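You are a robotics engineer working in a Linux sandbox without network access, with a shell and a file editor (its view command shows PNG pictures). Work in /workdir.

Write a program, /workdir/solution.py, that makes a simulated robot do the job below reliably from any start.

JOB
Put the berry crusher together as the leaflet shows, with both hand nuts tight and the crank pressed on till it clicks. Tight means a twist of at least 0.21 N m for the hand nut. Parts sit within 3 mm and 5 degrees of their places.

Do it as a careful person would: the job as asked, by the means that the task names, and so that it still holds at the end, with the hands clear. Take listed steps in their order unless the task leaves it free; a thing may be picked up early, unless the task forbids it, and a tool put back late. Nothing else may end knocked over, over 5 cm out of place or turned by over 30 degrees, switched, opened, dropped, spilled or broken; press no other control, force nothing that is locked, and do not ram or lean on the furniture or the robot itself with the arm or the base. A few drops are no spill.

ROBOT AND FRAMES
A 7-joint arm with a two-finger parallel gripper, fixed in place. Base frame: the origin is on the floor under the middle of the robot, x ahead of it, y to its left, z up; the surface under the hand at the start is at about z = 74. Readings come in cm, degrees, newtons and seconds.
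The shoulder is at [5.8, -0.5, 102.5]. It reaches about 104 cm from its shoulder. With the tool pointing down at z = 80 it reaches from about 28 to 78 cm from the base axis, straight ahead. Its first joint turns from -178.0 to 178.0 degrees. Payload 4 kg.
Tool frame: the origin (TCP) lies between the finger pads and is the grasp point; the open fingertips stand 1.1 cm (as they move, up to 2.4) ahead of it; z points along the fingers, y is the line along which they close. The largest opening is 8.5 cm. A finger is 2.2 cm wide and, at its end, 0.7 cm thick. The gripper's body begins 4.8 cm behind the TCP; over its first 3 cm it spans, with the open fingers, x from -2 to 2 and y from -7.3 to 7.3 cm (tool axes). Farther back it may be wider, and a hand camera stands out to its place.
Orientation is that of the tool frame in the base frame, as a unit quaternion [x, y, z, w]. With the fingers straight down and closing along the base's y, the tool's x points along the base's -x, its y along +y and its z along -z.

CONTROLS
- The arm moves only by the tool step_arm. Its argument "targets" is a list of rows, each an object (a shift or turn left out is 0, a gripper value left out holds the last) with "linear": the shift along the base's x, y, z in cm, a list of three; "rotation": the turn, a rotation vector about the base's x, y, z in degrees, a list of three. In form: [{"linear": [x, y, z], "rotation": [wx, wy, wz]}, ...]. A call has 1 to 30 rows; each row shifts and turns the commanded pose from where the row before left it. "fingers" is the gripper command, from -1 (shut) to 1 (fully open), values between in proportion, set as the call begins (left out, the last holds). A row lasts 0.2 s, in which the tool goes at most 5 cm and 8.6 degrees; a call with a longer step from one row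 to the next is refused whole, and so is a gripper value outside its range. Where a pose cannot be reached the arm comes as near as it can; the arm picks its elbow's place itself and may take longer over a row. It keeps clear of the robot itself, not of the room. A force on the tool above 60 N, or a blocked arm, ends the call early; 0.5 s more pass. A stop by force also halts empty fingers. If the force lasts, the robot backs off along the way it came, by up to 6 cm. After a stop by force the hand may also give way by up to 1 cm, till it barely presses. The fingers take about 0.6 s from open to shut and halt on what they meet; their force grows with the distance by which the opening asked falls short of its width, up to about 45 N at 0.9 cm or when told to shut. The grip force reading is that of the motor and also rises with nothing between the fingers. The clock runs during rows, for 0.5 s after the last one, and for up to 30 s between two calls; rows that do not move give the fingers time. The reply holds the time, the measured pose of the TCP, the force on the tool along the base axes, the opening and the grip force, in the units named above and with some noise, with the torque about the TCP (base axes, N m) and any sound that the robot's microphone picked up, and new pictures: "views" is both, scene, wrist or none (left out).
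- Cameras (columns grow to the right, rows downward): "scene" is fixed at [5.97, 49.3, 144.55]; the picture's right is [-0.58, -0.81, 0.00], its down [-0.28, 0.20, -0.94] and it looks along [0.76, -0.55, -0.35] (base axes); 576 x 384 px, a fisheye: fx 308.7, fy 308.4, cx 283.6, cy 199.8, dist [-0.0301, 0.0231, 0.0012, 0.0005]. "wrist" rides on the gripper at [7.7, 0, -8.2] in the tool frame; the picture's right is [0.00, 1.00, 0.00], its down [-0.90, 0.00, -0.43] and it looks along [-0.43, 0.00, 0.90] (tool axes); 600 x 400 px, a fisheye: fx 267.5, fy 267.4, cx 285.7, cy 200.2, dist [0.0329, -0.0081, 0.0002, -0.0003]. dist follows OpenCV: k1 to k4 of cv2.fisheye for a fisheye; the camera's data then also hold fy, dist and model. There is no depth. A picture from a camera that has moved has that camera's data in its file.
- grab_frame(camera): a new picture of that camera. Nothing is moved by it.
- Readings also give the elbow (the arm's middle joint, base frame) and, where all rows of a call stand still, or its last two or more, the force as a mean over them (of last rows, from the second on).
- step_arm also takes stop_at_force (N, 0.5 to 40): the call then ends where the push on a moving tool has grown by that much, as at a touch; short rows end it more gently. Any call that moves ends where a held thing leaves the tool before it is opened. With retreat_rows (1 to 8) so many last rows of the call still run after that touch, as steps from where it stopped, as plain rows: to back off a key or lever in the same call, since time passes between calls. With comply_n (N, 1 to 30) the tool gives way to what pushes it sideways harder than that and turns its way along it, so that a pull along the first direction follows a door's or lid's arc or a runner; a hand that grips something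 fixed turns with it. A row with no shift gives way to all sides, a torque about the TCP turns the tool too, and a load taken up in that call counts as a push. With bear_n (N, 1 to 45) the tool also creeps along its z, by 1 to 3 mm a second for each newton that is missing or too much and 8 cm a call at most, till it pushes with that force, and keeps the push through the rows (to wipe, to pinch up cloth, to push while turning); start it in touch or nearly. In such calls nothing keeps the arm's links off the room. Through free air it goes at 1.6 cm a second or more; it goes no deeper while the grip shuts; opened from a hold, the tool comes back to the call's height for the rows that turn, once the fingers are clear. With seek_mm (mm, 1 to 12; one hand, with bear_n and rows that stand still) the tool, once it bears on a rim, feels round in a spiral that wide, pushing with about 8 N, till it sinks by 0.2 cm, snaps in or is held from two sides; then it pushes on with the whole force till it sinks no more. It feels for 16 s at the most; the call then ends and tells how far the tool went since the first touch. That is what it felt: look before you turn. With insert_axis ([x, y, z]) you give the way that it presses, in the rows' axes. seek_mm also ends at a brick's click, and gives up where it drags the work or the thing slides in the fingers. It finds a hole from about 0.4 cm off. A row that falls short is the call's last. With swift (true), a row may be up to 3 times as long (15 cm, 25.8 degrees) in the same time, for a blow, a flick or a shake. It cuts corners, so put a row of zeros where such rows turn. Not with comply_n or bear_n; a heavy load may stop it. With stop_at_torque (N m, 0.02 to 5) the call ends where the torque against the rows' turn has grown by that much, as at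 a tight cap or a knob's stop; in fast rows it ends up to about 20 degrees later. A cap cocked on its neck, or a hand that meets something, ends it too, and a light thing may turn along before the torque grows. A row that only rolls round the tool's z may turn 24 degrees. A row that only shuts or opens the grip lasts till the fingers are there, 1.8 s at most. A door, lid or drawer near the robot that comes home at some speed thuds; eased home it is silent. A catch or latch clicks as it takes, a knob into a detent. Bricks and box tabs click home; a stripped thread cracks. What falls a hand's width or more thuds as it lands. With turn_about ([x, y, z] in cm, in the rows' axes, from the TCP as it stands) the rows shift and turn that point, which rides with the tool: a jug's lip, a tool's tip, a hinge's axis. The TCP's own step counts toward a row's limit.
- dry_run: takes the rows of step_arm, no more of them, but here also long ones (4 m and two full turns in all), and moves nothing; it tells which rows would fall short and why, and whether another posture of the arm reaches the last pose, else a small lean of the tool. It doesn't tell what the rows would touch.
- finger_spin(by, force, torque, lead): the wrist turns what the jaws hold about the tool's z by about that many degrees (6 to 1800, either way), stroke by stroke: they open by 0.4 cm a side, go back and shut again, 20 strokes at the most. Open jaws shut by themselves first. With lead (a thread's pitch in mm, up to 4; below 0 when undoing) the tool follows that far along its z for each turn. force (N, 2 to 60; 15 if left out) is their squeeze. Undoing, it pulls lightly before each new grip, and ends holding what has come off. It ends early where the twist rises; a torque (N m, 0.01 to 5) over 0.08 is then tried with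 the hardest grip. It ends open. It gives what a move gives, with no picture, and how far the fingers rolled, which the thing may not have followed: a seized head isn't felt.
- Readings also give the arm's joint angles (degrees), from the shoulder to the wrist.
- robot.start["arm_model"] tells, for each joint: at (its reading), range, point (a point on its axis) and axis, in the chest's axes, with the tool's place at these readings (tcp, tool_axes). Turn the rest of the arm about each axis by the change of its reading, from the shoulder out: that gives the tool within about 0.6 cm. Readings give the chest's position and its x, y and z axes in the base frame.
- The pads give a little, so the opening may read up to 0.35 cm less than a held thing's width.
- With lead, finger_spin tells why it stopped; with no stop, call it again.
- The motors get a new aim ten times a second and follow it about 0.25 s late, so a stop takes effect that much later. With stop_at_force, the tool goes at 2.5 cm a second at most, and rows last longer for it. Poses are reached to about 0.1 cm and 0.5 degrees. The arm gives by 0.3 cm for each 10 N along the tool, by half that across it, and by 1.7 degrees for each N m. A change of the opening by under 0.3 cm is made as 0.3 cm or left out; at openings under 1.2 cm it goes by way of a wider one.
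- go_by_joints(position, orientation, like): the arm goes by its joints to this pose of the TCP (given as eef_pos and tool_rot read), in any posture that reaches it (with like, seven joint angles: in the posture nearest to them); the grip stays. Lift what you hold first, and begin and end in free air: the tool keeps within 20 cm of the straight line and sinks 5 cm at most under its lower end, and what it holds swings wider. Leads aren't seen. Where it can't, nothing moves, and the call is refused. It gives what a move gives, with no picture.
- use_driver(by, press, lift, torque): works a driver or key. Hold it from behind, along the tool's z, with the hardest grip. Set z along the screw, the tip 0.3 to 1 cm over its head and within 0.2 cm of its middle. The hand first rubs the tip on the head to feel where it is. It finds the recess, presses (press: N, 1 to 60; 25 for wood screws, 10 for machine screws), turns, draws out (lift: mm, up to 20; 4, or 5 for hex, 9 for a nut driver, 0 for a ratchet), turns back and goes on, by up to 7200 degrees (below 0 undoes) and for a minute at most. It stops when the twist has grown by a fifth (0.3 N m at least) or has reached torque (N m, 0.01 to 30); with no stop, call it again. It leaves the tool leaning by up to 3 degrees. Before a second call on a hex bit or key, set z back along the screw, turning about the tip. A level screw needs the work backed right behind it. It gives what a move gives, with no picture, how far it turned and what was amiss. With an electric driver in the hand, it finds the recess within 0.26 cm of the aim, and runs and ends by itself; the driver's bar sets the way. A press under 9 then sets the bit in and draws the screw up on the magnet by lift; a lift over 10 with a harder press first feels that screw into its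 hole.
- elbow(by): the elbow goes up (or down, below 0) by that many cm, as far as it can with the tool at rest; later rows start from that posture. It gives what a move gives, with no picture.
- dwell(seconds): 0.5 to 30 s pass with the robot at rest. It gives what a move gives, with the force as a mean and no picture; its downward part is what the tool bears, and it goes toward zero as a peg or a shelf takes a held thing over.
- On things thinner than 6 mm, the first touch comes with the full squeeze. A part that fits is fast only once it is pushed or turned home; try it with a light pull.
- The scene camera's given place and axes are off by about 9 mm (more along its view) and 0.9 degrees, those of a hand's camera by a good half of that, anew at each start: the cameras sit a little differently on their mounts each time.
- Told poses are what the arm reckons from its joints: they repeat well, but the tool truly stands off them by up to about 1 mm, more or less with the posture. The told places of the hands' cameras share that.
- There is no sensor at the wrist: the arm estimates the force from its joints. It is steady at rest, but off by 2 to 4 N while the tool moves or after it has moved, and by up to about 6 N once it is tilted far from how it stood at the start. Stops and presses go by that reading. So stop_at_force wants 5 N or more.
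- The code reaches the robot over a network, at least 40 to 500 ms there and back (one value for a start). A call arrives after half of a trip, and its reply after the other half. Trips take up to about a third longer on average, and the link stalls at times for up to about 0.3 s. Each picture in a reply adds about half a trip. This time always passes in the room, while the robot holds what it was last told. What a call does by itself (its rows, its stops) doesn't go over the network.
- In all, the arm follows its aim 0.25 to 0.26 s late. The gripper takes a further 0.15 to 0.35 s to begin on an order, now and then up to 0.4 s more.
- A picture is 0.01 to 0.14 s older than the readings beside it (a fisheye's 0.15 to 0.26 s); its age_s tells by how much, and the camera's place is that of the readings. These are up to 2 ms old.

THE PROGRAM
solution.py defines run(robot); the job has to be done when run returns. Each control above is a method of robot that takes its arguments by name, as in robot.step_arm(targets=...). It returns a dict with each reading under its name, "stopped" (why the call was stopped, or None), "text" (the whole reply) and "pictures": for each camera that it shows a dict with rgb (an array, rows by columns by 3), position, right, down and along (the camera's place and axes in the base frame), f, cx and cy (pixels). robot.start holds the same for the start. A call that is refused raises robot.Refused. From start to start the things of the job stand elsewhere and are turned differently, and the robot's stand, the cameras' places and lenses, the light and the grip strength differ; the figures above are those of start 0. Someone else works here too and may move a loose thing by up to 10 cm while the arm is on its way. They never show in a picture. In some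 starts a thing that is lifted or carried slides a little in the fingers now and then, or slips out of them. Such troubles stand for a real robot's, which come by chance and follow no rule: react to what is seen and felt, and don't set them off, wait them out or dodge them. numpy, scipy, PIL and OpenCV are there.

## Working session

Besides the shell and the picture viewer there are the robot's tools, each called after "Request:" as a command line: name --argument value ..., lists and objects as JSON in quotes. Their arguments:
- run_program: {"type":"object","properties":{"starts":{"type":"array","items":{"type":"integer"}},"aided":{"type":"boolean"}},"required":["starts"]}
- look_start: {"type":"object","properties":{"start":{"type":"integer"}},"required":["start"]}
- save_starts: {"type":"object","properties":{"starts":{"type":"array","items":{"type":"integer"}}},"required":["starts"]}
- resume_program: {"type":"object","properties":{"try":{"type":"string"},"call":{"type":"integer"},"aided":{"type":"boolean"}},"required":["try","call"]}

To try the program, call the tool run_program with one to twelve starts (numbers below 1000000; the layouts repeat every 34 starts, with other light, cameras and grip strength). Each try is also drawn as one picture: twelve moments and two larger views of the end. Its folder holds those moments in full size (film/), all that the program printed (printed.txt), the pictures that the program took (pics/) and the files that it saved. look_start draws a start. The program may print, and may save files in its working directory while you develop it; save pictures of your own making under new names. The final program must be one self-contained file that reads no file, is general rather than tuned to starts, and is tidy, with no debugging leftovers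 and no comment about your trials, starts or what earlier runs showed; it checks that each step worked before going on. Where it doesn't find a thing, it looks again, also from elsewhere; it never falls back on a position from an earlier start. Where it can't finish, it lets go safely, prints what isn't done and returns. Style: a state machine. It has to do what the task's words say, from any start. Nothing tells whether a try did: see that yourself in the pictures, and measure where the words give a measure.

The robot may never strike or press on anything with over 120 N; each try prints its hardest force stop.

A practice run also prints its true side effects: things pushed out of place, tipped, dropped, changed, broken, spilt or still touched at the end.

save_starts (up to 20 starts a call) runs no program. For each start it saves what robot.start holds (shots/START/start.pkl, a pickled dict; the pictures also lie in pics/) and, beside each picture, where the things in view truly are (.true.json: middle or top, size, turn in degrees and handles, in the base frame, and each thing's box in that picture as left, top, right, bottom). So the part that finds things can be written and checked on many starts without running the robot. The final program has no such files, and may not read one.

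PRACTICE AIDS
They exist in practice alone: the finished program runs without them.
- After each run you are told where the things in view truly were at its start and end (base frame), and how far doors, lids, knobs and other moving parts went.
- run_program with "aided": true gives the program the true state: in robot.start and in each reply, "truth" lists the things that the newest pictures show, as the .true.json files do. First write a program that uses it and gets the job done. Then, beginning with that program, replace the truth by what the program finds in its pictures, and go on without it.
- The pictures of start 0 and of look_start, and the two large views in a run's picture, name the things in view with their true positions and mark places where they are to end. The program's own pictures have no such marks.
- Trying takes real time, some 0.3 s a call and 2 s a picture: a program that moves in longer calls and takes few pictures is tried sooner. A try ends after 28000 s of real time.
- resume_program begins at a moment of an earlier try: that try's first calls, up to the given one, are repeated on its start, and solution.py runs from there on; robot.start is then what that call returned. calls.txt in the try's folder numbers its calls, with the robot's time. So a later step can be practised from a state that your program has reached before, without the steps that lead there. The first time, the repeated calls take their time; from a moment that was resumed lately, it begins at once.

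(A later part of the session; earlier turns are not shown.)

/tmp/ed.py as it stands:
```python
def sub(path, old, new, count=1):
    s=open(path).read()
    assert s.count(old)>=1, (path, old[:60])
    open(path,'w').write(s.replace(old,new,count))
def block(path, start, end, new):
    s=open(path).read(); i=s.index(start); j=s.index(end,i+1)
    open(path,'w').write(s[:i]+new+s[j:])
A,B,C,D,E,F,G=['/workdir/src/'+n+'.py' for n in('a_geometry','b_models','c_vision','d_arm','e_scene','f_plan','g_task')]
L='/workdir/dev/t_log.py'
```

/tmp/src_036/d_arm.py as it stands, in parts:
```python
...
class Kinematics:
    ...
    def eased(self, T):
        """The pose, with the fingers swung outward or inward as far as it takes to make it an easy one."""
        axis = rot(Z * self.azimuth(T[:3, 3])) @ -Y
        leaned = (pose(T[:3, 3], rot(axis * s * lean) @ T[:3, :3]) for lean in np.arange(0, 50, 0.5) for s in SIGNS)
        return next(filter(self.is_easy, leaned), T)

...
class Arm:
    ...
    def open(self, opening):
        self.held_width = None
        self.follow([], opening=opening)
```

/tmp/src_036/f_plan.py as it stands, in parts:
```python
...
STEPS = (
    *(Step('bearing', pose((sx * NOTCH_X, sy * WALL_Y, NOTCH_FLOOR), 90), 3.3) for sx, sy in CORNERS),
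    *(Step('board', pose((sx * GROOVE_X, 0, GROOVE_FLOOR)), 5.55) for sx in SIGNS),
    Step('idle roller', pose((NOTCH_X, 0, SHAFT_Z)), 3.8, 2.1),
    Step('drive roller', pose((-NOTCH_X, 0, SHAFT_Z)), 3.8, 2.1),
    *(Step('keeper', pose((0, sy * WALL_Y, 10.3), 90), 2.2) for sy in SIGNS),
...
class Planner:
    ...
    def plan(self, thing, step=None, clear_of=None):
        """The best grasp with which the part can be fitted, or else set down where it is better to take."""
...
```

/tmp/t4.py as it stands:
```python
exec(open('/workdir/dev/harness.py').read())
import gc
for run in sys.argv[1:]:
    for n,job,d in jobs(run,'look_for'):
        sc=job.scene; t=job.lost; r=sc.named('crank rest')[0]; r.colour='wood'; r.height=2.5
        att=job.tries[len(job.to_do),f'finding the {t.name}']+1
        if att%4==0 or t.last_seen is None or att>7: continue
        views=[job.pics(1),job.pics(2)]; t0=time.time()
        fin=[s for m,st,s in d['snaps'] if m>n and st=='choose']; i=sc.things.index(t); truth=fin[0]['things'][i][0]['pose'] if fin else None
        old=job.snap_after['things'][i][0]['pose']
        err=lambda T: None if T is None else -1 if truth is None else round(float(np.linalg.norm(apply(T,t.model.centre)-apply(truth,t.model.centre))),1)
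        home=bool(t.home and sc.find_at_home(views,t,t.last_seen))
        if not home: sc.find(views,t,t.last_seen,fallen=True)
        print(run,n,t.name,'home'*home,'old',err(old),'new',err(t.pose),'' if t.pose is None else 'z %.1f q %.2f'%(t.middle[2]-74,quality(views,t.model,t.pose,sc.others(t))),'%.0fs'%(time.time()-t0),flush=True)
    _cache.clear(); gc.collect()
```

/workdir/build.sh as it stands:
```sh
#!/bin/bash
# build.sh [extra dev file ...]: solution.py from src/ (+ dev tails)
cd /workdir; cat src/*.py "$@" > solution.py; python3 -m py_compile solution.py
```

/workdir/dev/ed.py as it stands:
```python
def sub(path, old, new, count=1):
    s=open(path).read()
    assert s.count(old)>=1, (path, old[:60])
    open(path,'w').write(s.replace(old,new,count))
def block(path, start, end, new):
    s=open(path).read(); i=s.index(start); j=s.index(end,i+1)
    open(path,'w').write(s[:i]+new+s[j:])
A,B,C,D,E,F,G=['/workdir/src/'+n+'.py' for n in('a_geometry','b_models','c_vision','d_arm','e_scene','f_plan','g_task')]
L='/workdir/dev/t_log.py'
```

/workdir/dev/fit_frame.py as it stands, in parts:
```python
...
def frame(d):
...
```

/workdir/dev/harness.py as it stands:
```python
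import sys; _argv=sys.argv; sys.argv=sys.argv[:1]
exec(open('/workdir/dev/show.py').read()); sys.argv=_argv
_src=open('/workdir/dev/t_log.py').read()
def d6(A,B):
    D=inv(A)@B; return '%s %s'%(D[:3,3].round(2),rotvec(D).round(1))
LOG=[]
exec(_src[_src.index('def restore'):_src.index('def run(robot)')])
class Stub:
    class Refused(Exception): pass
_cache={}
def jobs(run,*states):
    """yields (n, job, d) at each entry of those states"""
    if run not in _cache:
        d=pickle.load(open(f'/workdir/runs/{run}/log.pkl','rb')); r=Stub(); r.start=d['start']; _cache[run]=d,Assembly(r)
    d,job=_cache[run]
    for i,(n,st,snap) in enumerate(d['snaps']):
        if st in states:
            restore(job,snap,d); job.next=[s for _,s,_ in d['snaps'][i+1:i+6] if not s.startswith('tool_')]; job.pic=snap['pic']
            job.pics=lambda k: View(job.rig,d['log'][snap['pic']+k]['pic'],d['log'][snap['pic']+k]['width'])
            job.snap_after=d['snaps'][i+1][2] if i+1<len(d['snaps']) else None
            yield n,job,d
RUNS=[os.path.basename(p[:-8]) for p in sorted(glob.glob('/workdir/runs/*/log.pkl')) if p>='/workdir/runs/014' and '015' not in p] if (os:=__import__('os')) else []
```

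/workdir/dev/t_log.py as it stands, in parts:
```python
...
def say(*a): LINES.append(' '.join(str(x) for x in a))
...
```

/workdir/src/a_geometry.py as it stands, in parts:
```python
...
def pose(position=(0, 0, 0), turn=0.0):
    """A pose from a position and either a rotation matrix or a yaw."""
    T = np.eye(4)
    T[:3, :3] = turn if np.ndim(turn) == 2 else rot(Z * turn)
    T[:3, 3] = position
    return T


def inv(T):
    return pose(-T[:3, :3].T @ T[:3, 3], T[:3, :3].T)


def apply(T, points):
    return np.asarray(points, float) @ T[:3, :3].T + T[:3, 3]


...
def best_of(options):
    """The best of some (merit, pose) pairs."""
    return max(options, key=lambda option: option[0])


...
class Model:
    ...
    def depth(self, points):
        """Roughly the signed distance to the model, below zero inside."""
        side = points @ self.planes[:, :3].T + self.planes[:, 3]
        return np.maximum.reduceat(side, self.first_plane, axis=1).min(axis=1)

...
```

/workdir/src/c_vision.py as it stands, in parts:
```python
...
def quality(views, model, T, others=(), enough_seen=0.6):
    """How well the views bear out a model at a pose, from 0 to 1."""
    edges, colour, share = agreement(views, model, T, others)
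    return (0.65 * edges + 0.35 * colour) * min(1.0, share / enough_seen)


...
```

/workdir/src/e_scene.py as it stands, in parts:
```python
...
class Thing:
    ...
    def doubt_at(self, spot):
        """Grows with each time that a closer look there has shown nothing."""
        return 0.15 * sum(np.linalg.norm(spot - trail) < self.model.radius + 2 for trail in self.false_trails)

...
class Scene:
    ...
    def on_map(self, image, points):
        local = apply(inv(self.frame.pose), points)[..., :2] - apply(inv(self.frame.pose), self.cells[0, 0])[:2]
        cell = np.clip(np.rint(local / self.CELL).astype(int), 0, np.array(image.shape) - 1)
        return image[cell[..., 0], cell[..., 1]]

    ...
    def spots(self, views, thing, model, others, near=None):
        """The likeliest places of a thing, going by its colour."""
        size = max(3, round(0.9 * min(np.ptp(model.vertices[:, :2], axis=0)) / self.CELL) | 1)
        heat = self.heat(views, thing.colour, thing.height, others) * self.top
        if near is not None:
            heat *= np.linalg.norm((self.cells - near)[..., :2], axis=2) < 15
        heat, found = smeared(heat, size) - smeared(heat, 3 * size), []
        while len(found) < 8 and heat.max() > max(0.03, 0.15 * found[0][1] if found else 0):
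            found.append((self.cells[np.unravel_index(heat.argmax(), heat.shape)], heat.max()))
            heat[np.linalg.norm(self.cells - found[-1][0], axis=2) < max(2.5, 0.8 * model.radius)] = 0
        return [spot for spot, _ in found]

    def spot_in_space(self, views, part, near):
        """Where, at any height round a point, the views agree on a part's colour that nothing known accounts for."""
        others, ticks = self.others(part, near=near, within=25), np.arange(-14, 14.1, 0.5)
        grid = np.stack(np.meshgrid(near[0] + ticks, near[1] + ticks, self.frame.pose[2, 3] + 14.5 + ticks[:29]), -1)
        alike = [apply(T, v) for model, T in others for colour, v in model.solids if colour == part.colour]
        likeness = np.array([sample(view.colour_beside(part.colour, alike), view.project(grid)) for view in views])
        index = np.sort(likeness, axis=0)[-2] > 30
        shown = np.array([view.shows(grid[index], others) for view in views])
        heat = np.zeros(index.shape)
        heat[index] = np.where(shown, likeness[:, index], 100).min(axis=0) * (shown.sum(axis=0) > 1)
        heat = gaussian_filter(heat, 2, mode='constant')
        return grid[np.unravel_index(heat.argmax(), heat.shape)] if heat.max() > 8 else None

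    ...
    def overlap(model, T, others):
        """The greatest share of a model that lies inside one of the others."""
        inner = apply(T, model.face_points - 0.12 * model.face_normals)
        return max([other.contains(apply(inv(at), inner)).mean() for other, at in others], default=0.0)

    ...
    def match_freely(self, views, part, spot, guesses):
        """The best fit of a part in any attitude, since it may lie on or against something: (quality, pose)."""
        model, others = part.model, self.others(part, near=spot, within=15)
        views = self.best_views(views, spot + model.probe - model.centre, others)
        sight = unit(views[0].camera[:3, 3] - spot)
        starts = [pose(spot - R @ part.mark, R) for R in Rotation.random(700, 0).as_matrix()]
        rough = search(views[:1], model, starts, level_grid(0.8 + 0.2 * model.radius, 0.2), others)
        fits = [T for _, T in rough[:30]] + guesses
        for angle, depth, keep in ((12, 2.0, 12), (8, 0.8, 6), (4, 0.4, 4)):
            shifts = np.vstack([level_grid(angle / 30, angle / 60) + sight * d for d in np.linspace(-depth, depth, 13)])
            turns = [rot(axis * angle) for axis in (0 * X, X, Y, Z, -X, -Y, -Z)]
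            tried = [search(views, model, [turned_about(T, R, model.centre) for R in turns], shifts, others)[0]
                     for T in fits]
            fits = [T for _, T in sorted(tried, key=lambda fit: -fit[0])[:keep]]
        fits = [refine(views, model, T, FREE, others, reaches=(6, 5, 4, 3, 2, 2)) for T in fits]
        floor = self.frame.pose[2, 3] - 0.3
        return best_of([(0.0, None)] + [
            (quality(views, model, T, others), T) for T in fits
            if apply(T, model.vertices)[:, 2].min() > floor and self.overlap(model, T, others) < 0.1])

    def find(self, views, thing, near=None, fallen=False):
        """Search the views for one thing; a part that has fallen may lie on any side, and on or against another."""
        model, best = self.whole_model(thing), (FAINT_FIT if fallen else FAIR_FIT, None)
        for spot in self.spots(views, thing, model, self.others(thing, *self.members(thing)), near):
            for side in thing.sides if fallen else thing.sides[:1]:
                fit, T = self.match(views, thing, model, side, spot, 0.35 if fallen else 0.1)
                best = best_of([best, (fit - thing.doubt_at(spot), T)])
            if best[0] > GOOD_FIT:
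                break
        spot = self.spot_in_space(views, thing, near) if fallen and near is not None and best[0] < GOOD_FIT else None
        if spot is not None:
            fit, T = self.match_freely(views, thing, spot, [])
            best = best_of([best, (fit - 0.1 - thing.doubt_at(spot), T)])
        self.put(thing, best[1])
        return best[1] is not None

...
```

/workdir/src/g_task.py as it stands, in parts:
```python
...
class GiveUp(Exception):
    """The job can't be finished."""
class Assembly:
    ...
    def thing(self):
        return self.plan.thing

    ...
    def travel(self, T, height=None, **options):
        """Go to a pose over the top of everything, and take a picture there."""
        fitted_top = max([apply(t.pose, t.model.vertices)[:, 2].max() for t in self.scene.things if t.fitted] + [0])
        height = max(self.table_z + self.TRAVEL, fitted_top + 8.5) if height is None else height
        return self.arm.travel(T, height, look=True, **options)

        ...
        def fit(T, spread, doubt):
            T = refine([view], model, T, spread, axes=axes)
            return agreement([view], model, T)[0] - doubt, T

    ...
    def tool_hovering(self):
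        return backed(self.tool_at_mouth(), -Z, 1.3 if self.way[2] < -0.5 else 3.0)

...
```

View /tmp/a.png

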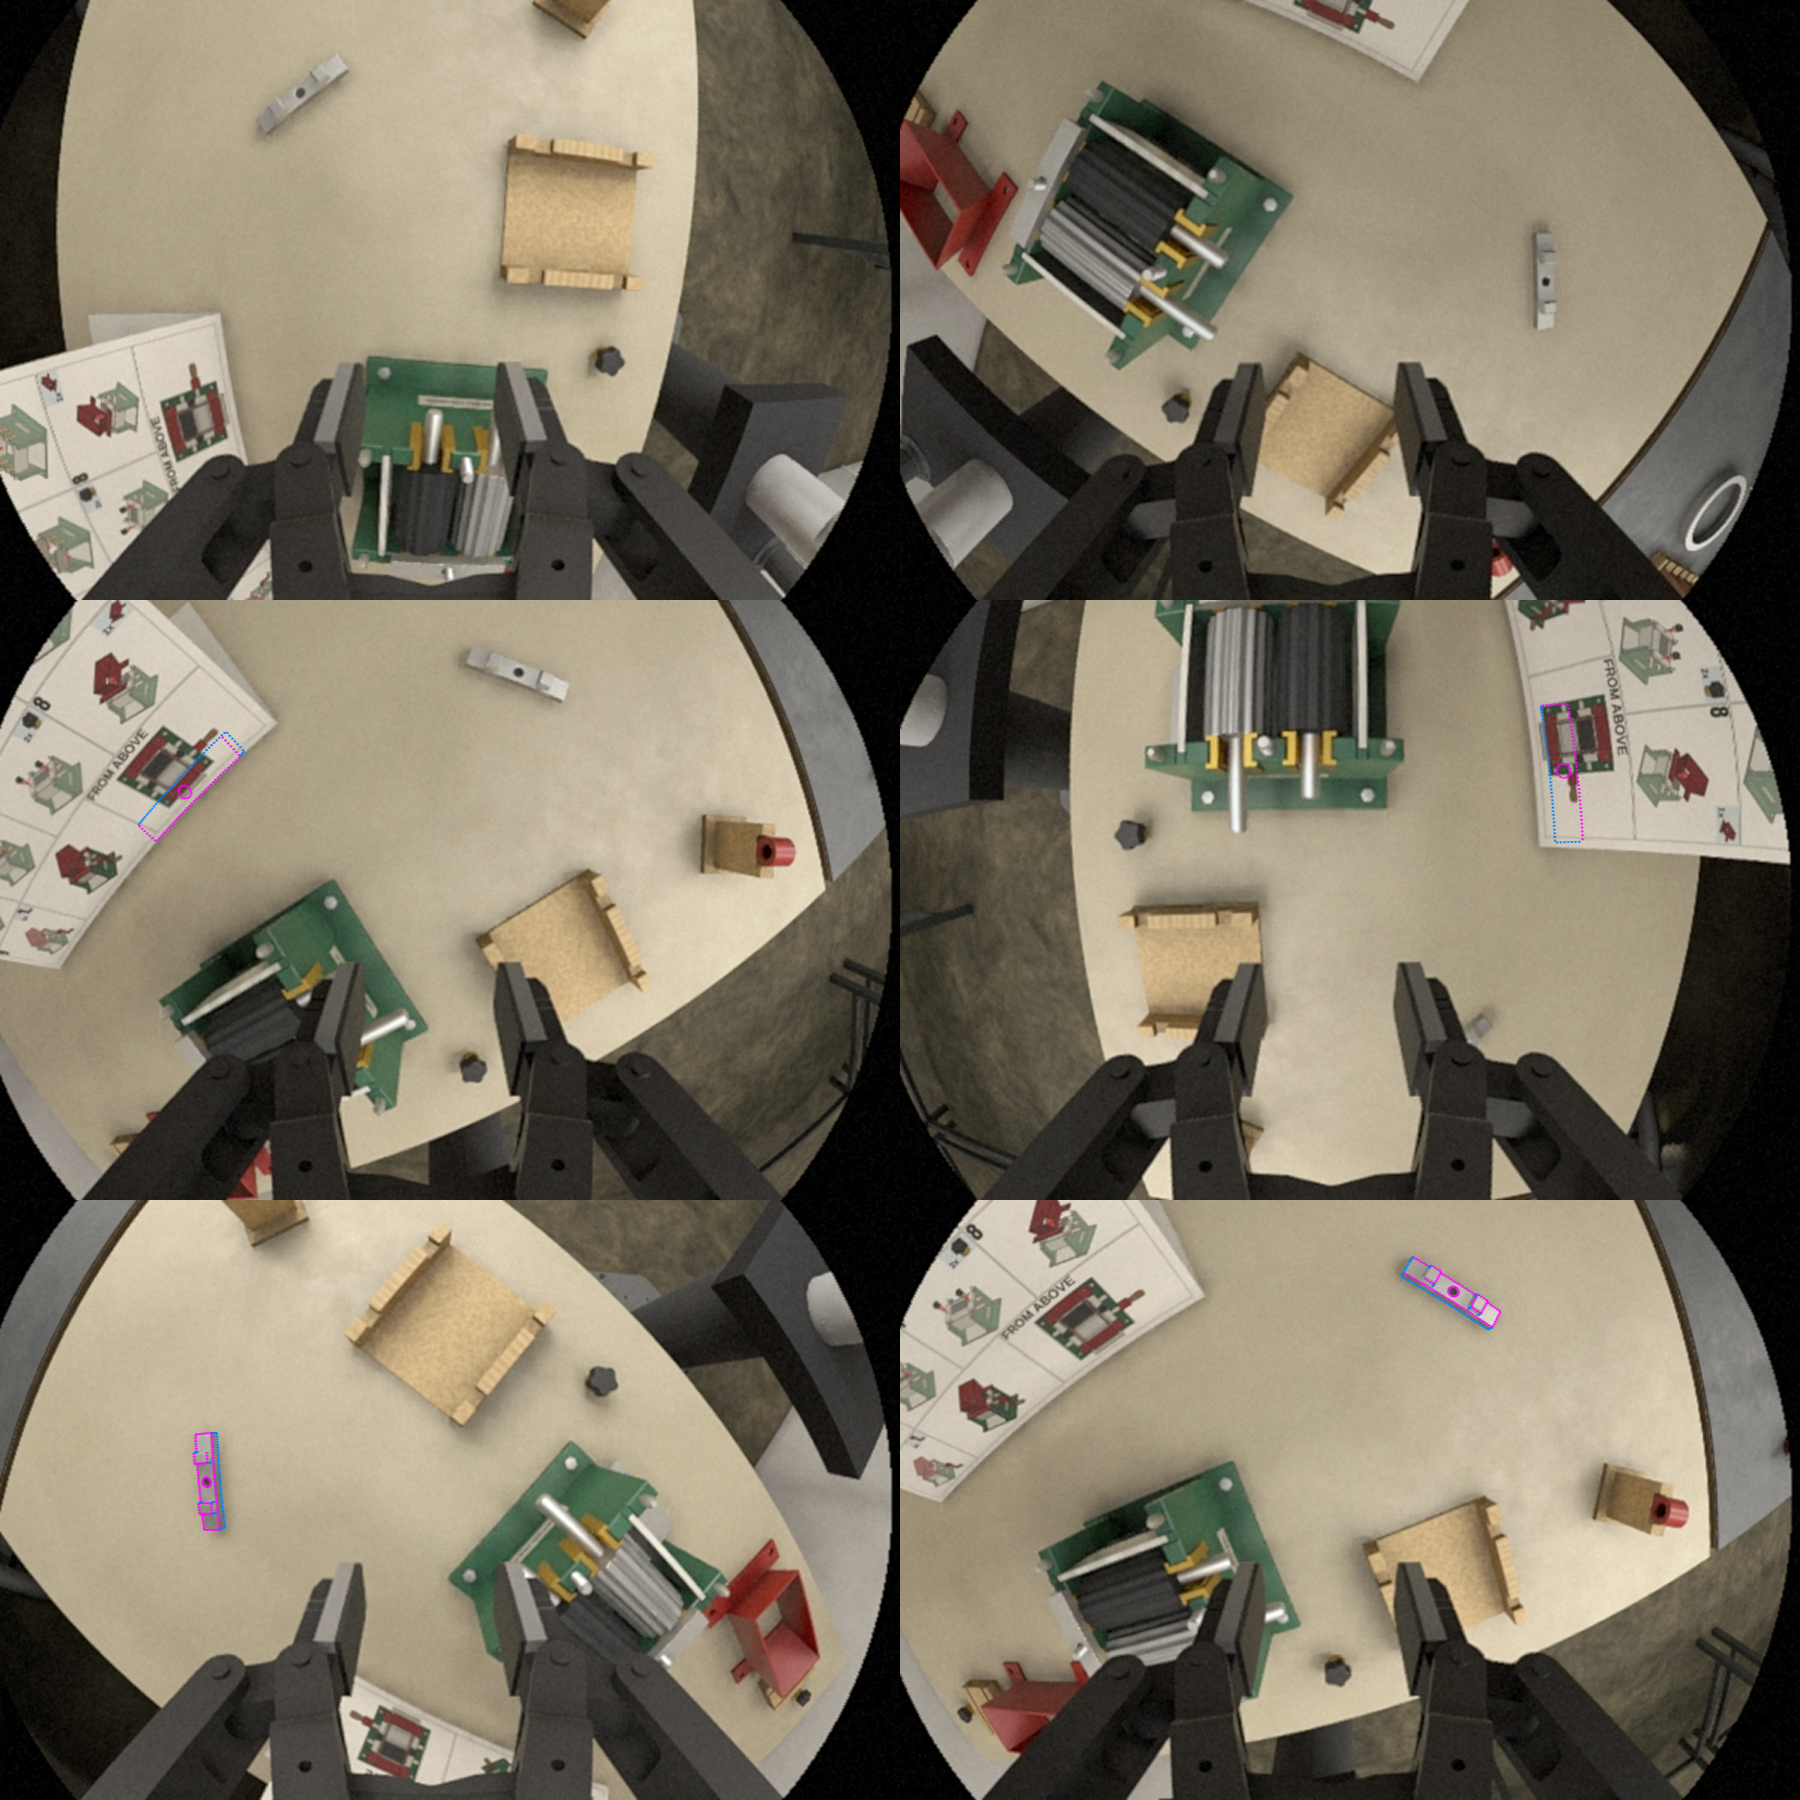

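```bash
cd /workdir && python3 - <<'P'
exec(open('/workdir/dev/ed.py').read())
sub(E,"axis=2) < 15\n","axis=2) < 25\n")
sub(E,"        index = np.sort(likeness, axis=0)[-2] > 30\n","        index = (np.sort(likeness, axis=0)[-2] > 30) & self.on_map(self.top, grid)\n")
block(E,"        floor = self.frame.pose[2, 3] - 0.3","    def find(self",'''        return best_of([(0.0, None)] + [(quality(views, model, T, others) - self.doubt_of(model, T, others), T)
                                        for T in fits])

    def doubt_of(self, model, T, others):
        """A part can't float or lie inside anything, and seldom lies wholly on another thing."""
        points = apply(T, model.points)
        height = points[:, 2].min() - self.frame.pose[2, 3]
        gap = min([height] + [other.depth(apply(inv(at), points)).min() for other, at in others])
        return 1.0 if height < -0.3 or gap > 1.2 or self.overlap(model, T, others) > 0.1 else 0.1 * (height > 2)

''')
sub(E,"(fit - 0.1 - thing.doubt_at(spot), T)","(fit - 0.1 - thing.doubt_at(spot), T)")
P
./build.sh dev/t_log.py; timeout 570 python3 /tmp/t4.py $(ls runs | grep -E "^(035|036)") | awk '{ if ($0 !~ /new 0\.[0-5]/) print; else n++ } END {print n, "fine"}'
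```

```text
035_start161 341 nut  old -1 new -1 z 1.4 q 0.39 9s
035_start161 347 nut  old None new None  6s
035_start161 349 nut  old None new -1 z 1.4 q 0.39 6s
035_start161 366 nut  old None new None  6s
035_start161 370 nut  old None new -1 z 1.3 q 0.46 7s
035_start161 374 nut  old None new -1 z 1.4 q 0.38 10s
036_start174 300 crank  old -1 new -1 z 4.1 q 0.96 9s
036_start174 321 crank  old None new -1 z 4.2 q 0.95 9s
036_start174 323 crank  old None new -1 z 4.2 q 0.95 9s
036_start174 327 crank  old None new -1 z 4.1 q 0.95 9s
41 fine
```

```bash
cd /workdir && cat > dev/t_drop2.py <<'P'


# ===== development: let parts fall on the frame to practise the recovery (not part of the final program)
_done=set(); _left=len(STEPS)
def _drop(job):
    t=job.thing; k=len(STEPS)-len(job.to_do); seed=int(abs(job.scene.frame.pose[0,3])*1000)
    if not job.plan.final or k in _done or k not in ((2,8,10) if seed%2 else (3,5,9,11)): return None
    _done.add(k); rng=np.random.default_rng(seed+k); arm=job.arm; job.frame_here=job.scene.frame.pose
    T=job.tool_hovering(); T[:3,3]=apply(job.scene.frame.pose,(rng.uniform(-5,6),rng.uniform(-4.5,4.5),22))
    job.travel(job.kinematics.eased(T)); arm.open(min(8.5,arm.width+1.5)); say('  PROVOKED',apply(inv(job.scene.frame.pose),T[:3,3])); raise Dropped
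def _skip(job):
    if job.trouble and job.to_do and len(job.to_do)>2:
        EVENTS.append('GAVE-UP(%s)'%job.trouble); job.trouble=None; job.arm.open(4); job.to_do.pop(0)
        for t in job.scene.parts:
            if t.pose is None: t.fitted=True; t.pose=job.scene.frame.pose@pose((0,300,0))
        return job.choose
def _impatient(job):
    if job.tries[len(job.to_do),f'finding the {job.lost.name}']>=7 and len(job.to_do)>2: raise GiveUp('not found')
def _stop(job):
    if len(job.to_do)==2: job.to_do.clear()
HOOKS.update(carry=_drop,finish=_skip,look_for=_impatient,choose=_stop)
P
echo "036_start174 300 look_for ; r=job.scene.named('crank rest')[0]; r.colour='wood'; r.height=2.5" >> dev/resume.txt; ./build.sh dev/t_log.py dev/t_drop2.py; cat dev/resume.txt
```

```text
030_start139 179 choose
030_start148 354 look_for
030_start150 199 look_for
030_start154 209 choose
036_start174 300 look_for ; r=job.scene.named('crank rest')[0]; r.colour='wood'; r.height=2.5
```

Request:
resume_program --try "036_start174" --call 300

```text
start 174: the program ran to its end; ended at 1448 s after 40 calls; force stops 0; side effects: none; picture: runs/037_start174/film.png
truly, at the start (base frame, cm): brass bearing middle [47.1, -15.9, 75.7], turned 67.0 degrees; brass bearing middle [48.9, -10.6, 75.7], turned 45.0 degrees; brass bearing middle [73.6, -20.7, 75.7], turned 68.0 degrees; brass bearing middle [47.9, -3.4, 75.7], turned 26.0 degrees; splash board middle [63.7, 38.3, 77.6], turned -14.0 degrees; splash board middle [62.6, 34.1, 77.6], turned -14.0 degrees; long drive roller middle [70.6, -36.4, 77.2], turned -19.0 degrees; black idle roller middle [63.7, -33.0, 77.2], turned -19.0 degrees; keeper bar middle [50.6, -35.2, 74.9], turned -46.0 degrees;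 keeper bar middle [75.8, 5.1, 74.9], turned 8.0 degrees; red hopper middle [51.3, 13.7, 77.6], turned -10.0 degrees; hand nut middle [52.5, -28.5, 75.3], turned 177.0 degrees; hand nut middle [68.1, 7.1, 75.3], turned 87.0 degrees; red crank middle [57.0, -50.0, 79.6], turned -129.0 degrees
truly, at the end (base frame, cm): brass bearing middle [66.4, -13.3, 83.5], turned -90.0 degrees; brass bearing middle [61.7, -13.3, 83.5], turned 90.0 degrees; splash board middle [58.5, -8.1, 82.4], turned -90.0 degrees; splash board middle [69.5, -8.0, 82.4], turned -90.0 degrees; long drive roller middle [61.7, -8.9, 83.5], turned 0.0 degrees; black idle roller middle [66.4, -8.1, 83.5], turned 1.0 degrees; keeper bar middle [64.1, -13.4, 85.2], turned -90.0 degrees; keeper bar middle [64.1, -2.7, 85.2], turned 90.0 degrees; red hopper middle [64.1, -8.0, 88.8], turned -90.0 degrees; hand nut middle [63.9, -13.3, 87.5], turned 159.0 degrees; hand nut middle [64.0, -2.6, 87.5], turned 68.0 degrees; red crank middle [61.7, -19.7, 80.8], turned 4.0 degrees; roller cradle middle [67.2, -34.2, 75.8], turned -109.0 degrees; leaflet middle [92.1, -13.4, 87.3], turned -97.0 degrees; crank rest middle [59.6, -48.0, 77.9], turned -135.0 degrees
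The berry crusher is put together.
left 0 cpu 25 look_for#300(crank) slid#330(crank 0.16 1)
```

Request:
run_program --starts '[5,6,11,13,16,20]' --aided false

```text
start 5: the program ran to its end; ended at 1265 s after 321 calls; force stops 0; side effects: cr bearing0 on the floor; picture: runs/038_start5/film.png
truly, at the start (base frame, cm): brass bearing middle [64.3, -6.4, 75.7], turned -122.0 degrees; brass bearing middle [61.3, 0.6, 75.7], turned 158.0 degrees; brass bearing middle [56.3, -30.5, 75.7], turned 142.0 degrees; brass bearing middle [57.6, -61.2, 75.7], turned -104.0 degrees; splash board middle [57.8, 22.5, 77.6], turned -5.0 degrees; splash board middle [57.4, 18.1, 77.6], turned -5.0 degrees; long drive roller middle [64.2, -47.5, 77.2], turned -2.0 degrees; black idle roller middle [56.7, -46.2, 77.2], turned -2.0 degrees; keeper bar middle [39.3, -28.9, 74.9], turned 167.0 degrees; keeper bar middle [41.4, 29.3, 74.9], turned -23.0 degrees; red hopper middle [47.1, 1.5, 77.6], turned 8.0 degrees; hand nut middle [39.6, -58.3, 75.3], turned -53.0 degrees; hand nut middle [73.0, 21.3, 75.3], turned -176.0 degrees; red crank middle [46.3, -57.1, 79.6], turned -96.0 degrees
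truly, at the end (base frame, cm): brass bearing middle [61.4, -23.3, 83.5], turned -90.0 degrees; brass bearing middle [56.6, -23.3, 83.5], turned -90.0 degrees; splash board middle [53.5, -18.1, 82.4], turned -90.0 degrees; splash board middle [64.5, -18.1, 82.4], turned -90.0 degrees; long drive roller middle [56.7, -19.0, 83.1], turned -154.0 degrees; black idle roller middle [61.4, -18.1, 83.5], turned 0.0 degrees; keeper bar middle [59.1, -12.7, 85.2], turned -90.0 degrees; keeper bar middle [59.1, -23.3, 85.2], turned -90.0 degrees; red hopper middle [47.1, 1.5, 77.6], turned 8.0 degrees; hand nut middle [59.1, -23.3, 87.5], turned 13.0 degrees; red crank middle [46.3, -57.1, 79.6], turned -96.0 degrees; leaflet middle [87.9, -19.4, 87.3], turned -76.0 degrees; roller cradle middle [60.5, -46.3, 75.8], turned -92.0 degrees; crank rest middle [46.5, -55.5, 77.9], turned -96.0 degrees
The berry crusher is put together.
left 0 cpu 191 dropped#47(bearing) look_for#48(bearing) look_for#50(bearing) look_for#58(bearing) look_for#63(bearing) look_for#72(bearing) look_for#74(bearing) look_for#79(bearing) look_for#81(bearing) GAVE-UP(not found) slid#112(board 0.13 0) doubt#139(drive roller 0.51 0.46) doubt#140(drive roller 0.50 0.50) dropped#149(keeper) look_for#150(keeper) slid#163(keeper 0.06 0) slid#175(keeper 0.90 5) set_aside#175(keeper) look_for#184(keeper) slid#200(keeper 0.04 0) look_for#206(keeper) slid#221(keeper 0.13 1) dropped#246(nut) look_for#247(nut) look_for#254(nut) look_for#262(nut) look_for#270(nut) look_for#284(nut) look_for#290(nut) look_for#297(nut) look_for#300(nut) GAVE-UP(not found)

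start 6: the program ran to its end; ended at 1363 s after 317 calls; force stops 0; side effects: none; picture: runs/038_start6/film.png
truly, at the start (base frame, cm): brass bearing middle [56.1, 37.1, 75.7], turned -131.0 degrees; brass bearing middle [35.9, 52.7, 75.7], turned -85.0 degrees; brass bearing middle [27.4, 25.6, 75.7], turned 177.0 degrees; brass bearing middle [63.2, -1.2, 75.7], turned 42.0 degrees; splash board middle [0.4, 58.9, 77.6], turned 47.0 degrees; splash board middle [3.6, 55.9, 77.6], turned 47.0 degrees; long drive roller middle [65.6, 21.3, 77.2], turned 36.0 degrees; black idle roller middle [58.9, 17.6, 77.2], turned 36.0 degrees; keeper bar middle [48.4, 0.9, 74.9], turned 44.0 degrees; keeper bar middle [22.9, 67.8, 74.9], turned 142.0 degrees; red hopper middle [16.1, 48.5, 77.6], turned 40.0 degrees; hand nut middle [36.1, 20.0, 75.3], turned -126.0 degrees; hand nut middle [13.7, 65.9, 75.3], turned 128.0 degrees; red crank middle [53.1, 6.2, 79.6], turned -25.0 degrees; board stand middle [2.0, 57.4, 75.2], turned -43.0 degrees
truly, at the end (base frame, cm): brass bearing middle [34.9, 38.1, 83.5], turned -45.0 degrees; brass bearing middle [38.3, 41.5, 83.5], turned -45.0 degrees; brass bearing middle [42.4, 30.7, 83.5], turned 135.0 degrees; brass bearing middle [45.7, 34.0, 83.5], turned 135.0 degrees; splash board middle [36.4, 32.2, 82.4], turned 135.0 degrees; splash board middle [44.2, 40.0, 82.4], turned 135.0 degrees; long drive roller middle [39.4, 33.7, 83.5], turned 45.0 degrees; black idle roller middle [42.0, 37.7, 83.5], turned -135.0 degrees; keeper bar middle [44.2, 32.3, 85.2], turned -45.0 degrees; keeper bar middle [37.2, 36.0, 85.7], turned 135.0 degrees; red hopper middle [16.1, 48.5, 77.6], turned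 40.0 degrees; hand nut middle [36.5, 39.8, 87.5], turned 173.0 degrees; hand nut middle [55.5, 43.5, 75.1], turned -155.0 degrees; red crank middle [53.1, 6.2, 79.6], turned -25.0 degrees; leaflet middle [57.5, 61.9, 87.3], turned -61.0 degrees; roller cradle middle [61.9, 19.8, 75.8], turned -54.0 degrees
The berry crusher is put together.
left 0 cpu 249 dropped#46(bearing) look_for#47(bearing) slid#110(board 0.65 0) slid#139(idle roller 0.12 0) dropped#163(keeper) look_for#164(keeper) look_for#171(keeper) look_for#178(keeper) look_for#185(keeper) look_for#196(keeper) look_for#205(keeper) look_for#211(keeper) look_for#216(keeper) GAVE-UP(not found) slid#225(keeper 0.21 0) dropped#237(nut) look_for#238(nut) slid#251(nut 0.18 0) look_for#260(nut) look_for#266(nut) look_for#273(nut) look_for#280(nut) look_for#291(nut) look_for#299(nut) look_for#306(nut) look_for#313(nut) GAVE-UP(not found)

start 11: the program ran to its end; ended at 1542 s after 366 calls; force stops 0; side effects: none; picture: runs/038_start11/film.png
truly, at the start (base frame, cm): brass bearing middle [58.1, -10.4, 75.7], turned -175.0 degrees; brass bearing middle [52.3, 7.7, 75.7], turned 32.0 degrees; brass bearing middle [57.6, 13.7, 75.7], turned 160.0 degrees; brass bearing middle [70.7, -10.7, 75.7], turned 51.0 degrees; splash board middle [61.1, 46.0, 77.6], turned -18.0 degrees; splash board middle [59.7, 41.8, 77.6], turned -18.0 degrees; long drive roller middle [66.5, -23.9, 77.2], turned 1.0 degrees; black idle roller middle [58.9, -23.1, 77.2], turned 1.0 degrees; keeper bar middle [73.2, -24.8, 74.9], turned 19.0 degrees; keeper bar middle [70.1, 32.4, 74.9], turned 153.0 degrees; red hopper middle [58.5, 25.8, 77.6], turned 2.0 degrees; hand nut middle [69.8, -36.7, 75.3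], turned 50.0 degrees; hand nut middle [82.7, 33.3, 75.3], turned 14.0 degrees; red crank middle [53.5, -42.1, 79.6], turned -86.0 degrees
truly, at the end (base frame, cm): brass bearing middle [71.4, -3.3, 83.5], turned -90.0 degrees; brass bearing middle [66.7, -3.3, 83.5], turned 90.0 degrees; splash board middle [63.5, 2.0, 82.4], turned 90.0 degrees; splash board middle [74.5, 1.9, 82.4], turned 90.0 degrees; long drive roller middle [66.7, 0.9, 83.5], turned 0.0 degrees; black idle roller middle [71.3, 2.0, 83.5], turned 0.0 degrees; keeper bar middle [69.1, 7.2, 85.2], turned 90.0 degrees; keeper bar middle [69.1, -3.3, 85.2], turned 90.0 degrees; red hopper middle [58.5, 25.8, 77.6], turned 2.0 degrees; hand nut middle [69.0, 7.4, 87.5], turned 68.0 degrees; hand nut middle [68.9, -3.3, 87.5], turned 139.0 degrees; red crank middle [53.5, -42.1, 79.6], turned -86.0 degrees; leaflet middle [95.6, -1.1, 87.3], turned -89.0 degrees; roller cradle middle [62.6, -23.0, 75.8], turned -89.0 degrees
The berry crusher is put together.
left 0 cpu 228 dropped#45(bearing) look_for#46(bearing) slid#147(drive roller 0.11 0) dropped#159(keeper) look_for#160(keeper) look_for#165(keeper) look_for#171(keeper) look_for#175(keeper) look_for#199(keeper) look_for#206(keeper) look_for#216(keeper) look_for#220(keeper) look_for#231(keeper) dropped#280(nut) look_for#281(nut) withdraw#303(nut) look_for#305(nut) slid#340(nut 0.10 5) set_aside#340(nut)

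start 13: the program ran to its end; ended at 1405 s after 349 calls; force stops 0; side effects: none; picture: runs/038_start13/film.png
truly, at the start (base frame, cm): brass bearing middle [70.6, -25.6, 75.7], turned -48.0 degrees; brass bearing middle [81.4, -25.3, 75.7], turned -55.0 degrees; brass bearing middle [48.0, -57.1, 75.7], turned -115.0 degrees; brass bearing middle [53.5, -50.0, 75.7], turned 160.0 degrees; splash board middle [83.2, -1.6, 77.6], turned -57.0 degrees; splash board middle [79.5, -4.0, 77.6], turned -57.0 degrees; long drive roller middle [27.3, -51.1, 77.2], turned -60.0 degrees; black idle roller middle [24.4, -44.0, 77.2], turned -60.0 degrees; keeper bar middle [33.8, -32.3, 74.9], turned 28.0 degrees; keeper bar middle [67.9, -20.4, 74.9], turned 113.0 degrees; red hopper middle [59.2, -9.6, 77.6], turned -53.0 degrees; hand nut middle [46.1, -62.9, 75.3], turned 102.0 degrees; hand nut middle [70.8, 13.0, 75.3], turned -23.0 degrees; red crank middle [10.8, -60.6, 79.6], turned -111.0 degrees; roller cradle middle [26.3, -47.3, 75.8], turned -150.0 degrees
truly, at the end (base frame, cm): brass bearing middle [44.8, -35.4, 83.5], turned 45.0 degrees; brass bearing middle [48.1, -38.7, 83.5], turned -135.0 degrees; splash board middle [46.4, -29.3, 82.4], turned 45.0 degrees; splash board middle [54.1, -37.1, 82.4], turned 45.0 degrees; long drive roller middle [47.9, -32.3, 83.5], turned -45.0 degrees; black idle roller middle [51.8, -34.9, 83.5], turned -45.0 degrees; keeper bar middle [54.0, -29.5, 85.2], turned 45.0 degrees; keeper bar middle [46.5, -37.0, 85.2], turned -135.0 degrees; red hopper middle [59.2, -9.6, 77.6], turned -53.0 degrees; hand nut middle [53.9, -29.4, 87.5], turned 114.0 degrees; hand nut middle [46.4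, -37.1, 87.5], turned -120.0 degrees; red crank middle [10.8, -60.6, 79.6], turned -111.0 degrees; roller cradle middle [26.3, -47.2, 75.8], turned -150.0 degrees; leaflet middle [78.8, -50.3, 87.3], turned -127.0 degrees
The berry crusher is put together.
left 0 cpu 138 dropped#32(bearing) look_for#33(bearing) dropped#59(bearing) look_for#60(bearing) dropped#71(bearing) look_for#72(bearing) slid#90(bearing 0.10 3) slid#138(bearing 0.22 0) slid#179(idle roller 0.13 0) slid#191(drive roller 0.12 0) dropped#203(keeper) look_for#204(keeper) slid#257(keeper 0.06 0) slid#269(keeper 0.15 0) dropped#281(nut) look_for#282(nut)

start 16: the program ran to its end; ended at 1663 s after 389 calls; force stops 0; side effects: cr bearing1 on the floor; picture: runs/038_start16/film.png
truly, at the start (base frame, cm): brass bearing middle [71.6, 46.9, 75.7], turned 10.0 degrees; brass bearing middle [50.3, 11.2, 75.7], turned -46.0 degrees; brass bearing middle [50.9, 5.6, 75.7], turned -70.0 degrees; brass bearing middle [51.1, -14.4, 75.7], turned -112.0 degrees; splash board middle [57.1, 45.0, 77.6], turned 4.0 degrees; splash board middle [57.4, 40.6, 77.6], turned 4.0 degrees; long drive roller middle [74.9, -17.8, 77.2], turned 17.0 degrees; black idle roller middle [67.4, -19.1, 77.2], turned 17.0 degrees; keeper bar middle [59.8, -14.2, 74.9], turned 1.0 degrees; keeper bar middle [50.5, 51.8, 74.9], turned -89.0 degrees; red hopper middle [55.3, 26.9, 77.6], turned -10.0 degrees; hand nut middle [51.0, -1.9, 75.3], turned 28.0 degrees; hand nut middle [84.5, 25.5, 75.3], turned 156.0 degrees; red crank middle [53.0, -27.2, 79.6], turned -117.0 degrees; crank rest middle [53.8, -25.8, 77.9], turned -117.0 degrees; roller cradle middle [71.1, -18.0, 75.8], turned -73.0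 degrees
truly, at the end (base frame, cm): brass bearing middle [61.7, -3.3, 83.5], turned 89.0 degrees; brass bearing middle [26.1, 2.6, 1.6], turned -35.0 degrees; brass bearing middle [66.3, -3.3, 83.5], turned -90.0 degrees; splash board middle [58.5, 2.1, 82.4], turned 90.0 degrees; splash board middle [69.5, 2.0, 82.4], turned 90.0 degrees; long drive roller middle [61.8, 1.2, 83.1], turned -152.0 degrees; black idle roller middle [66.4, 1.9, 83.5], turned 180.0 degrees; keeper bar middle [64.1, 7.3, 85.2], turned 90.0 degrees; keeper bar middle [61.7, 0.4, 85.4], turned -90.0 degrees; red hopper middle [55.3, 26.9, 77.6], turned -10.0 degrees; hand nut middle [63.9, -3.3, 87.5], turned 165.0 degrees; hand nut middle [63.8, 3.9, 85.7], turned 105.0 degrees; red crank middle [53.0, -27.2, 79.6], turned -117.0 degrees; roller cradle middle [71.0, -18.0, 75.8], turned -73.0 degrees; leaflet middle [92.4, -0.7, 87.3], turned -91.0 degrees; crank rest middle [53.8, -25.8, 77.9], turned -117.0 degrees
The berry crusher is put together.
left 0 cpu 334 dropped#48(bearing) look_for#49(bearing) look_for#51(bearing) look_for#54(bearing) look_for#59(bearing) look_for#73(bearing) look_for#77(bearing) look_for#81(bearing) look_for#83(bearing) GAVE-UP(not found) dropped#101(bearing) look_for#102(bearing) slid#131(board 0.02 0) doubt#172(drive roller 0.52 0.49) dropped#181(keeper) look_for#182(keeper) look_for#184(keeper) look_for#192(keeper) look_for#199(keeper) dropped#219(keeper) look_for#220(keeper) slid#234(keeper 0.22 0) look_for#238(keeper) look_for#244(keeper) look_for#252(keeper) look_for#260(keeper) look_for#272(keeper) look_for#280(keeper) look_for#284(keeper) look_for#286(keeper) GAVE-UP(not found) dropped#306(nut) look_for#307(nut) look_for#312(nut) look_for#319(nut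) look_for#326(nut) look_for#334(nut) look_for#342(nut) look_for#349(nut) look_for#355(nut) GAVE-UP(not found)

start 20: the program ran to its end; ended at 2009 s after 451 calls; force stops 0; side effects: none; picture: runs/038_start20/film.png
truly, at the start (base frame, cm): brass bearing middle [61.6, 32.1, 75.7], turned 55.0 degrees; brass bearing middle [62.5, 16.7, 75.7], turned -25.0 degrees; brass bearing middle [52.5, -11.8, 75.7], turned -54.0 degrees; brass bearing middle [62.8, -16.9, 75.7], turned -85.0 degrees; splash board middle [60.3, 45.8, 77.6], turned 17.0 degrees; splash board middle [61.6, 41.6, 77.6], turned 17.0 degrees; long drive roller middle [55.4, -26.4, 77.2], turned -9.0 degrees; black idle roller middle [48.1, -24.3, 77.2], turned -9.0 degrees; keeper bar middle [68.7, -12.7, 74.9], turned -7.0 degrees; keeper bar middle [72.8, 25.0, 74.9], turned -66.0 degrees; red hopper middle [51.1, 27.7, 77.6], turned 1.0 degrees; hand nut middle [53.4, -46.0, 75.3], turned 101.0 degrees; hand nut middle [46.7, 11.3, 75.3], turned -93.0 degrees; red crank middle [45.0, -41.5, 79.6], turned -86.0 degrees; roller cradle middle [51.9, -24.9, 75.8], turned -99.0 degrees; crank rest middle [44.9, -39.9, 77.9], turned -86.0 degrees
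truly, at the end (base frame, cm): brass bearing middle [56.7, 7.3, 83.5], turned 90.0 degrees; brass bearing middle [61.4, 7.3, 83.5], turned -90.0 degrees; brass bearing middle [61.4, -3.3, 83.5], turned -90.0 degrees; splash board middle [53.5, 2.0, 82.4], turned -90.0 degrees; splash board middle [64.5, 2.0, 82.4], turned 90.0 degrees; long drive roller middle [56.6, 1.0, 82.9], turned 26.0 degrees; black idle roller middle [61.4, 2.0, 83.5], turned -180.0 degrees; keeper bar middle [70.7, 5.0, 75.4], turned 180.0 degrees; keeper bar middle [59.1, 7.3, 85.2], turned -90.0 degrees; red hopper middle [51.1, 27.7, 77.6], turned 1.0 degrees; hand nut middle [63.3, 4.1, 86.1], turned 127.0 degrees; hand nut middle [58.9, 7.2, 87.5], turned -148.0 degrees; red crank middle [45.0, -41.5, 79.6], turned -86.0 degrees; leaflet middle [85.3, -3.6, 87.3], turned -87.0 degrees
The berry crusher is put together.
left 0 cpu 446 dropped#58(bearing) look_for#59(bearing) look_for#65(bearing) look_for#73(bearing) look_for#79(bearing) look_for#89(bearing) look_for#98(bearing) look_for#106(bearing) look_for#111(bearing) GAVE-UP(not found) slid#119(board 0.09 0) dropped#133(board) look_for#134(board) dropped#150(board) look_for#151(board) dropped#166(board) look_for#167(board) look_for#190(board) look_for#201(board) dropped#252(board) look_for#253(board) slid#267(board 0.14 1) slid#304(keeper 0.08 0) dropped#316(keeper) look_for#317(keeper) look_for#322(keeper) look_for#330(keeper) look_for#336(keeper) look_for#349(keeper) look_for#356(keeper) look_for#361(keeper) look_for#367(keeper) GAVE-UP(not found) dropped#394(nut) look_for#395(nut) look_for#400(nut) look_for#407(nut) look_for#414(nut) look_for#426(nut) look_for#434(nut) look_for#442(nut) look_for#448(nut) GAVE-UP(not found)
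```

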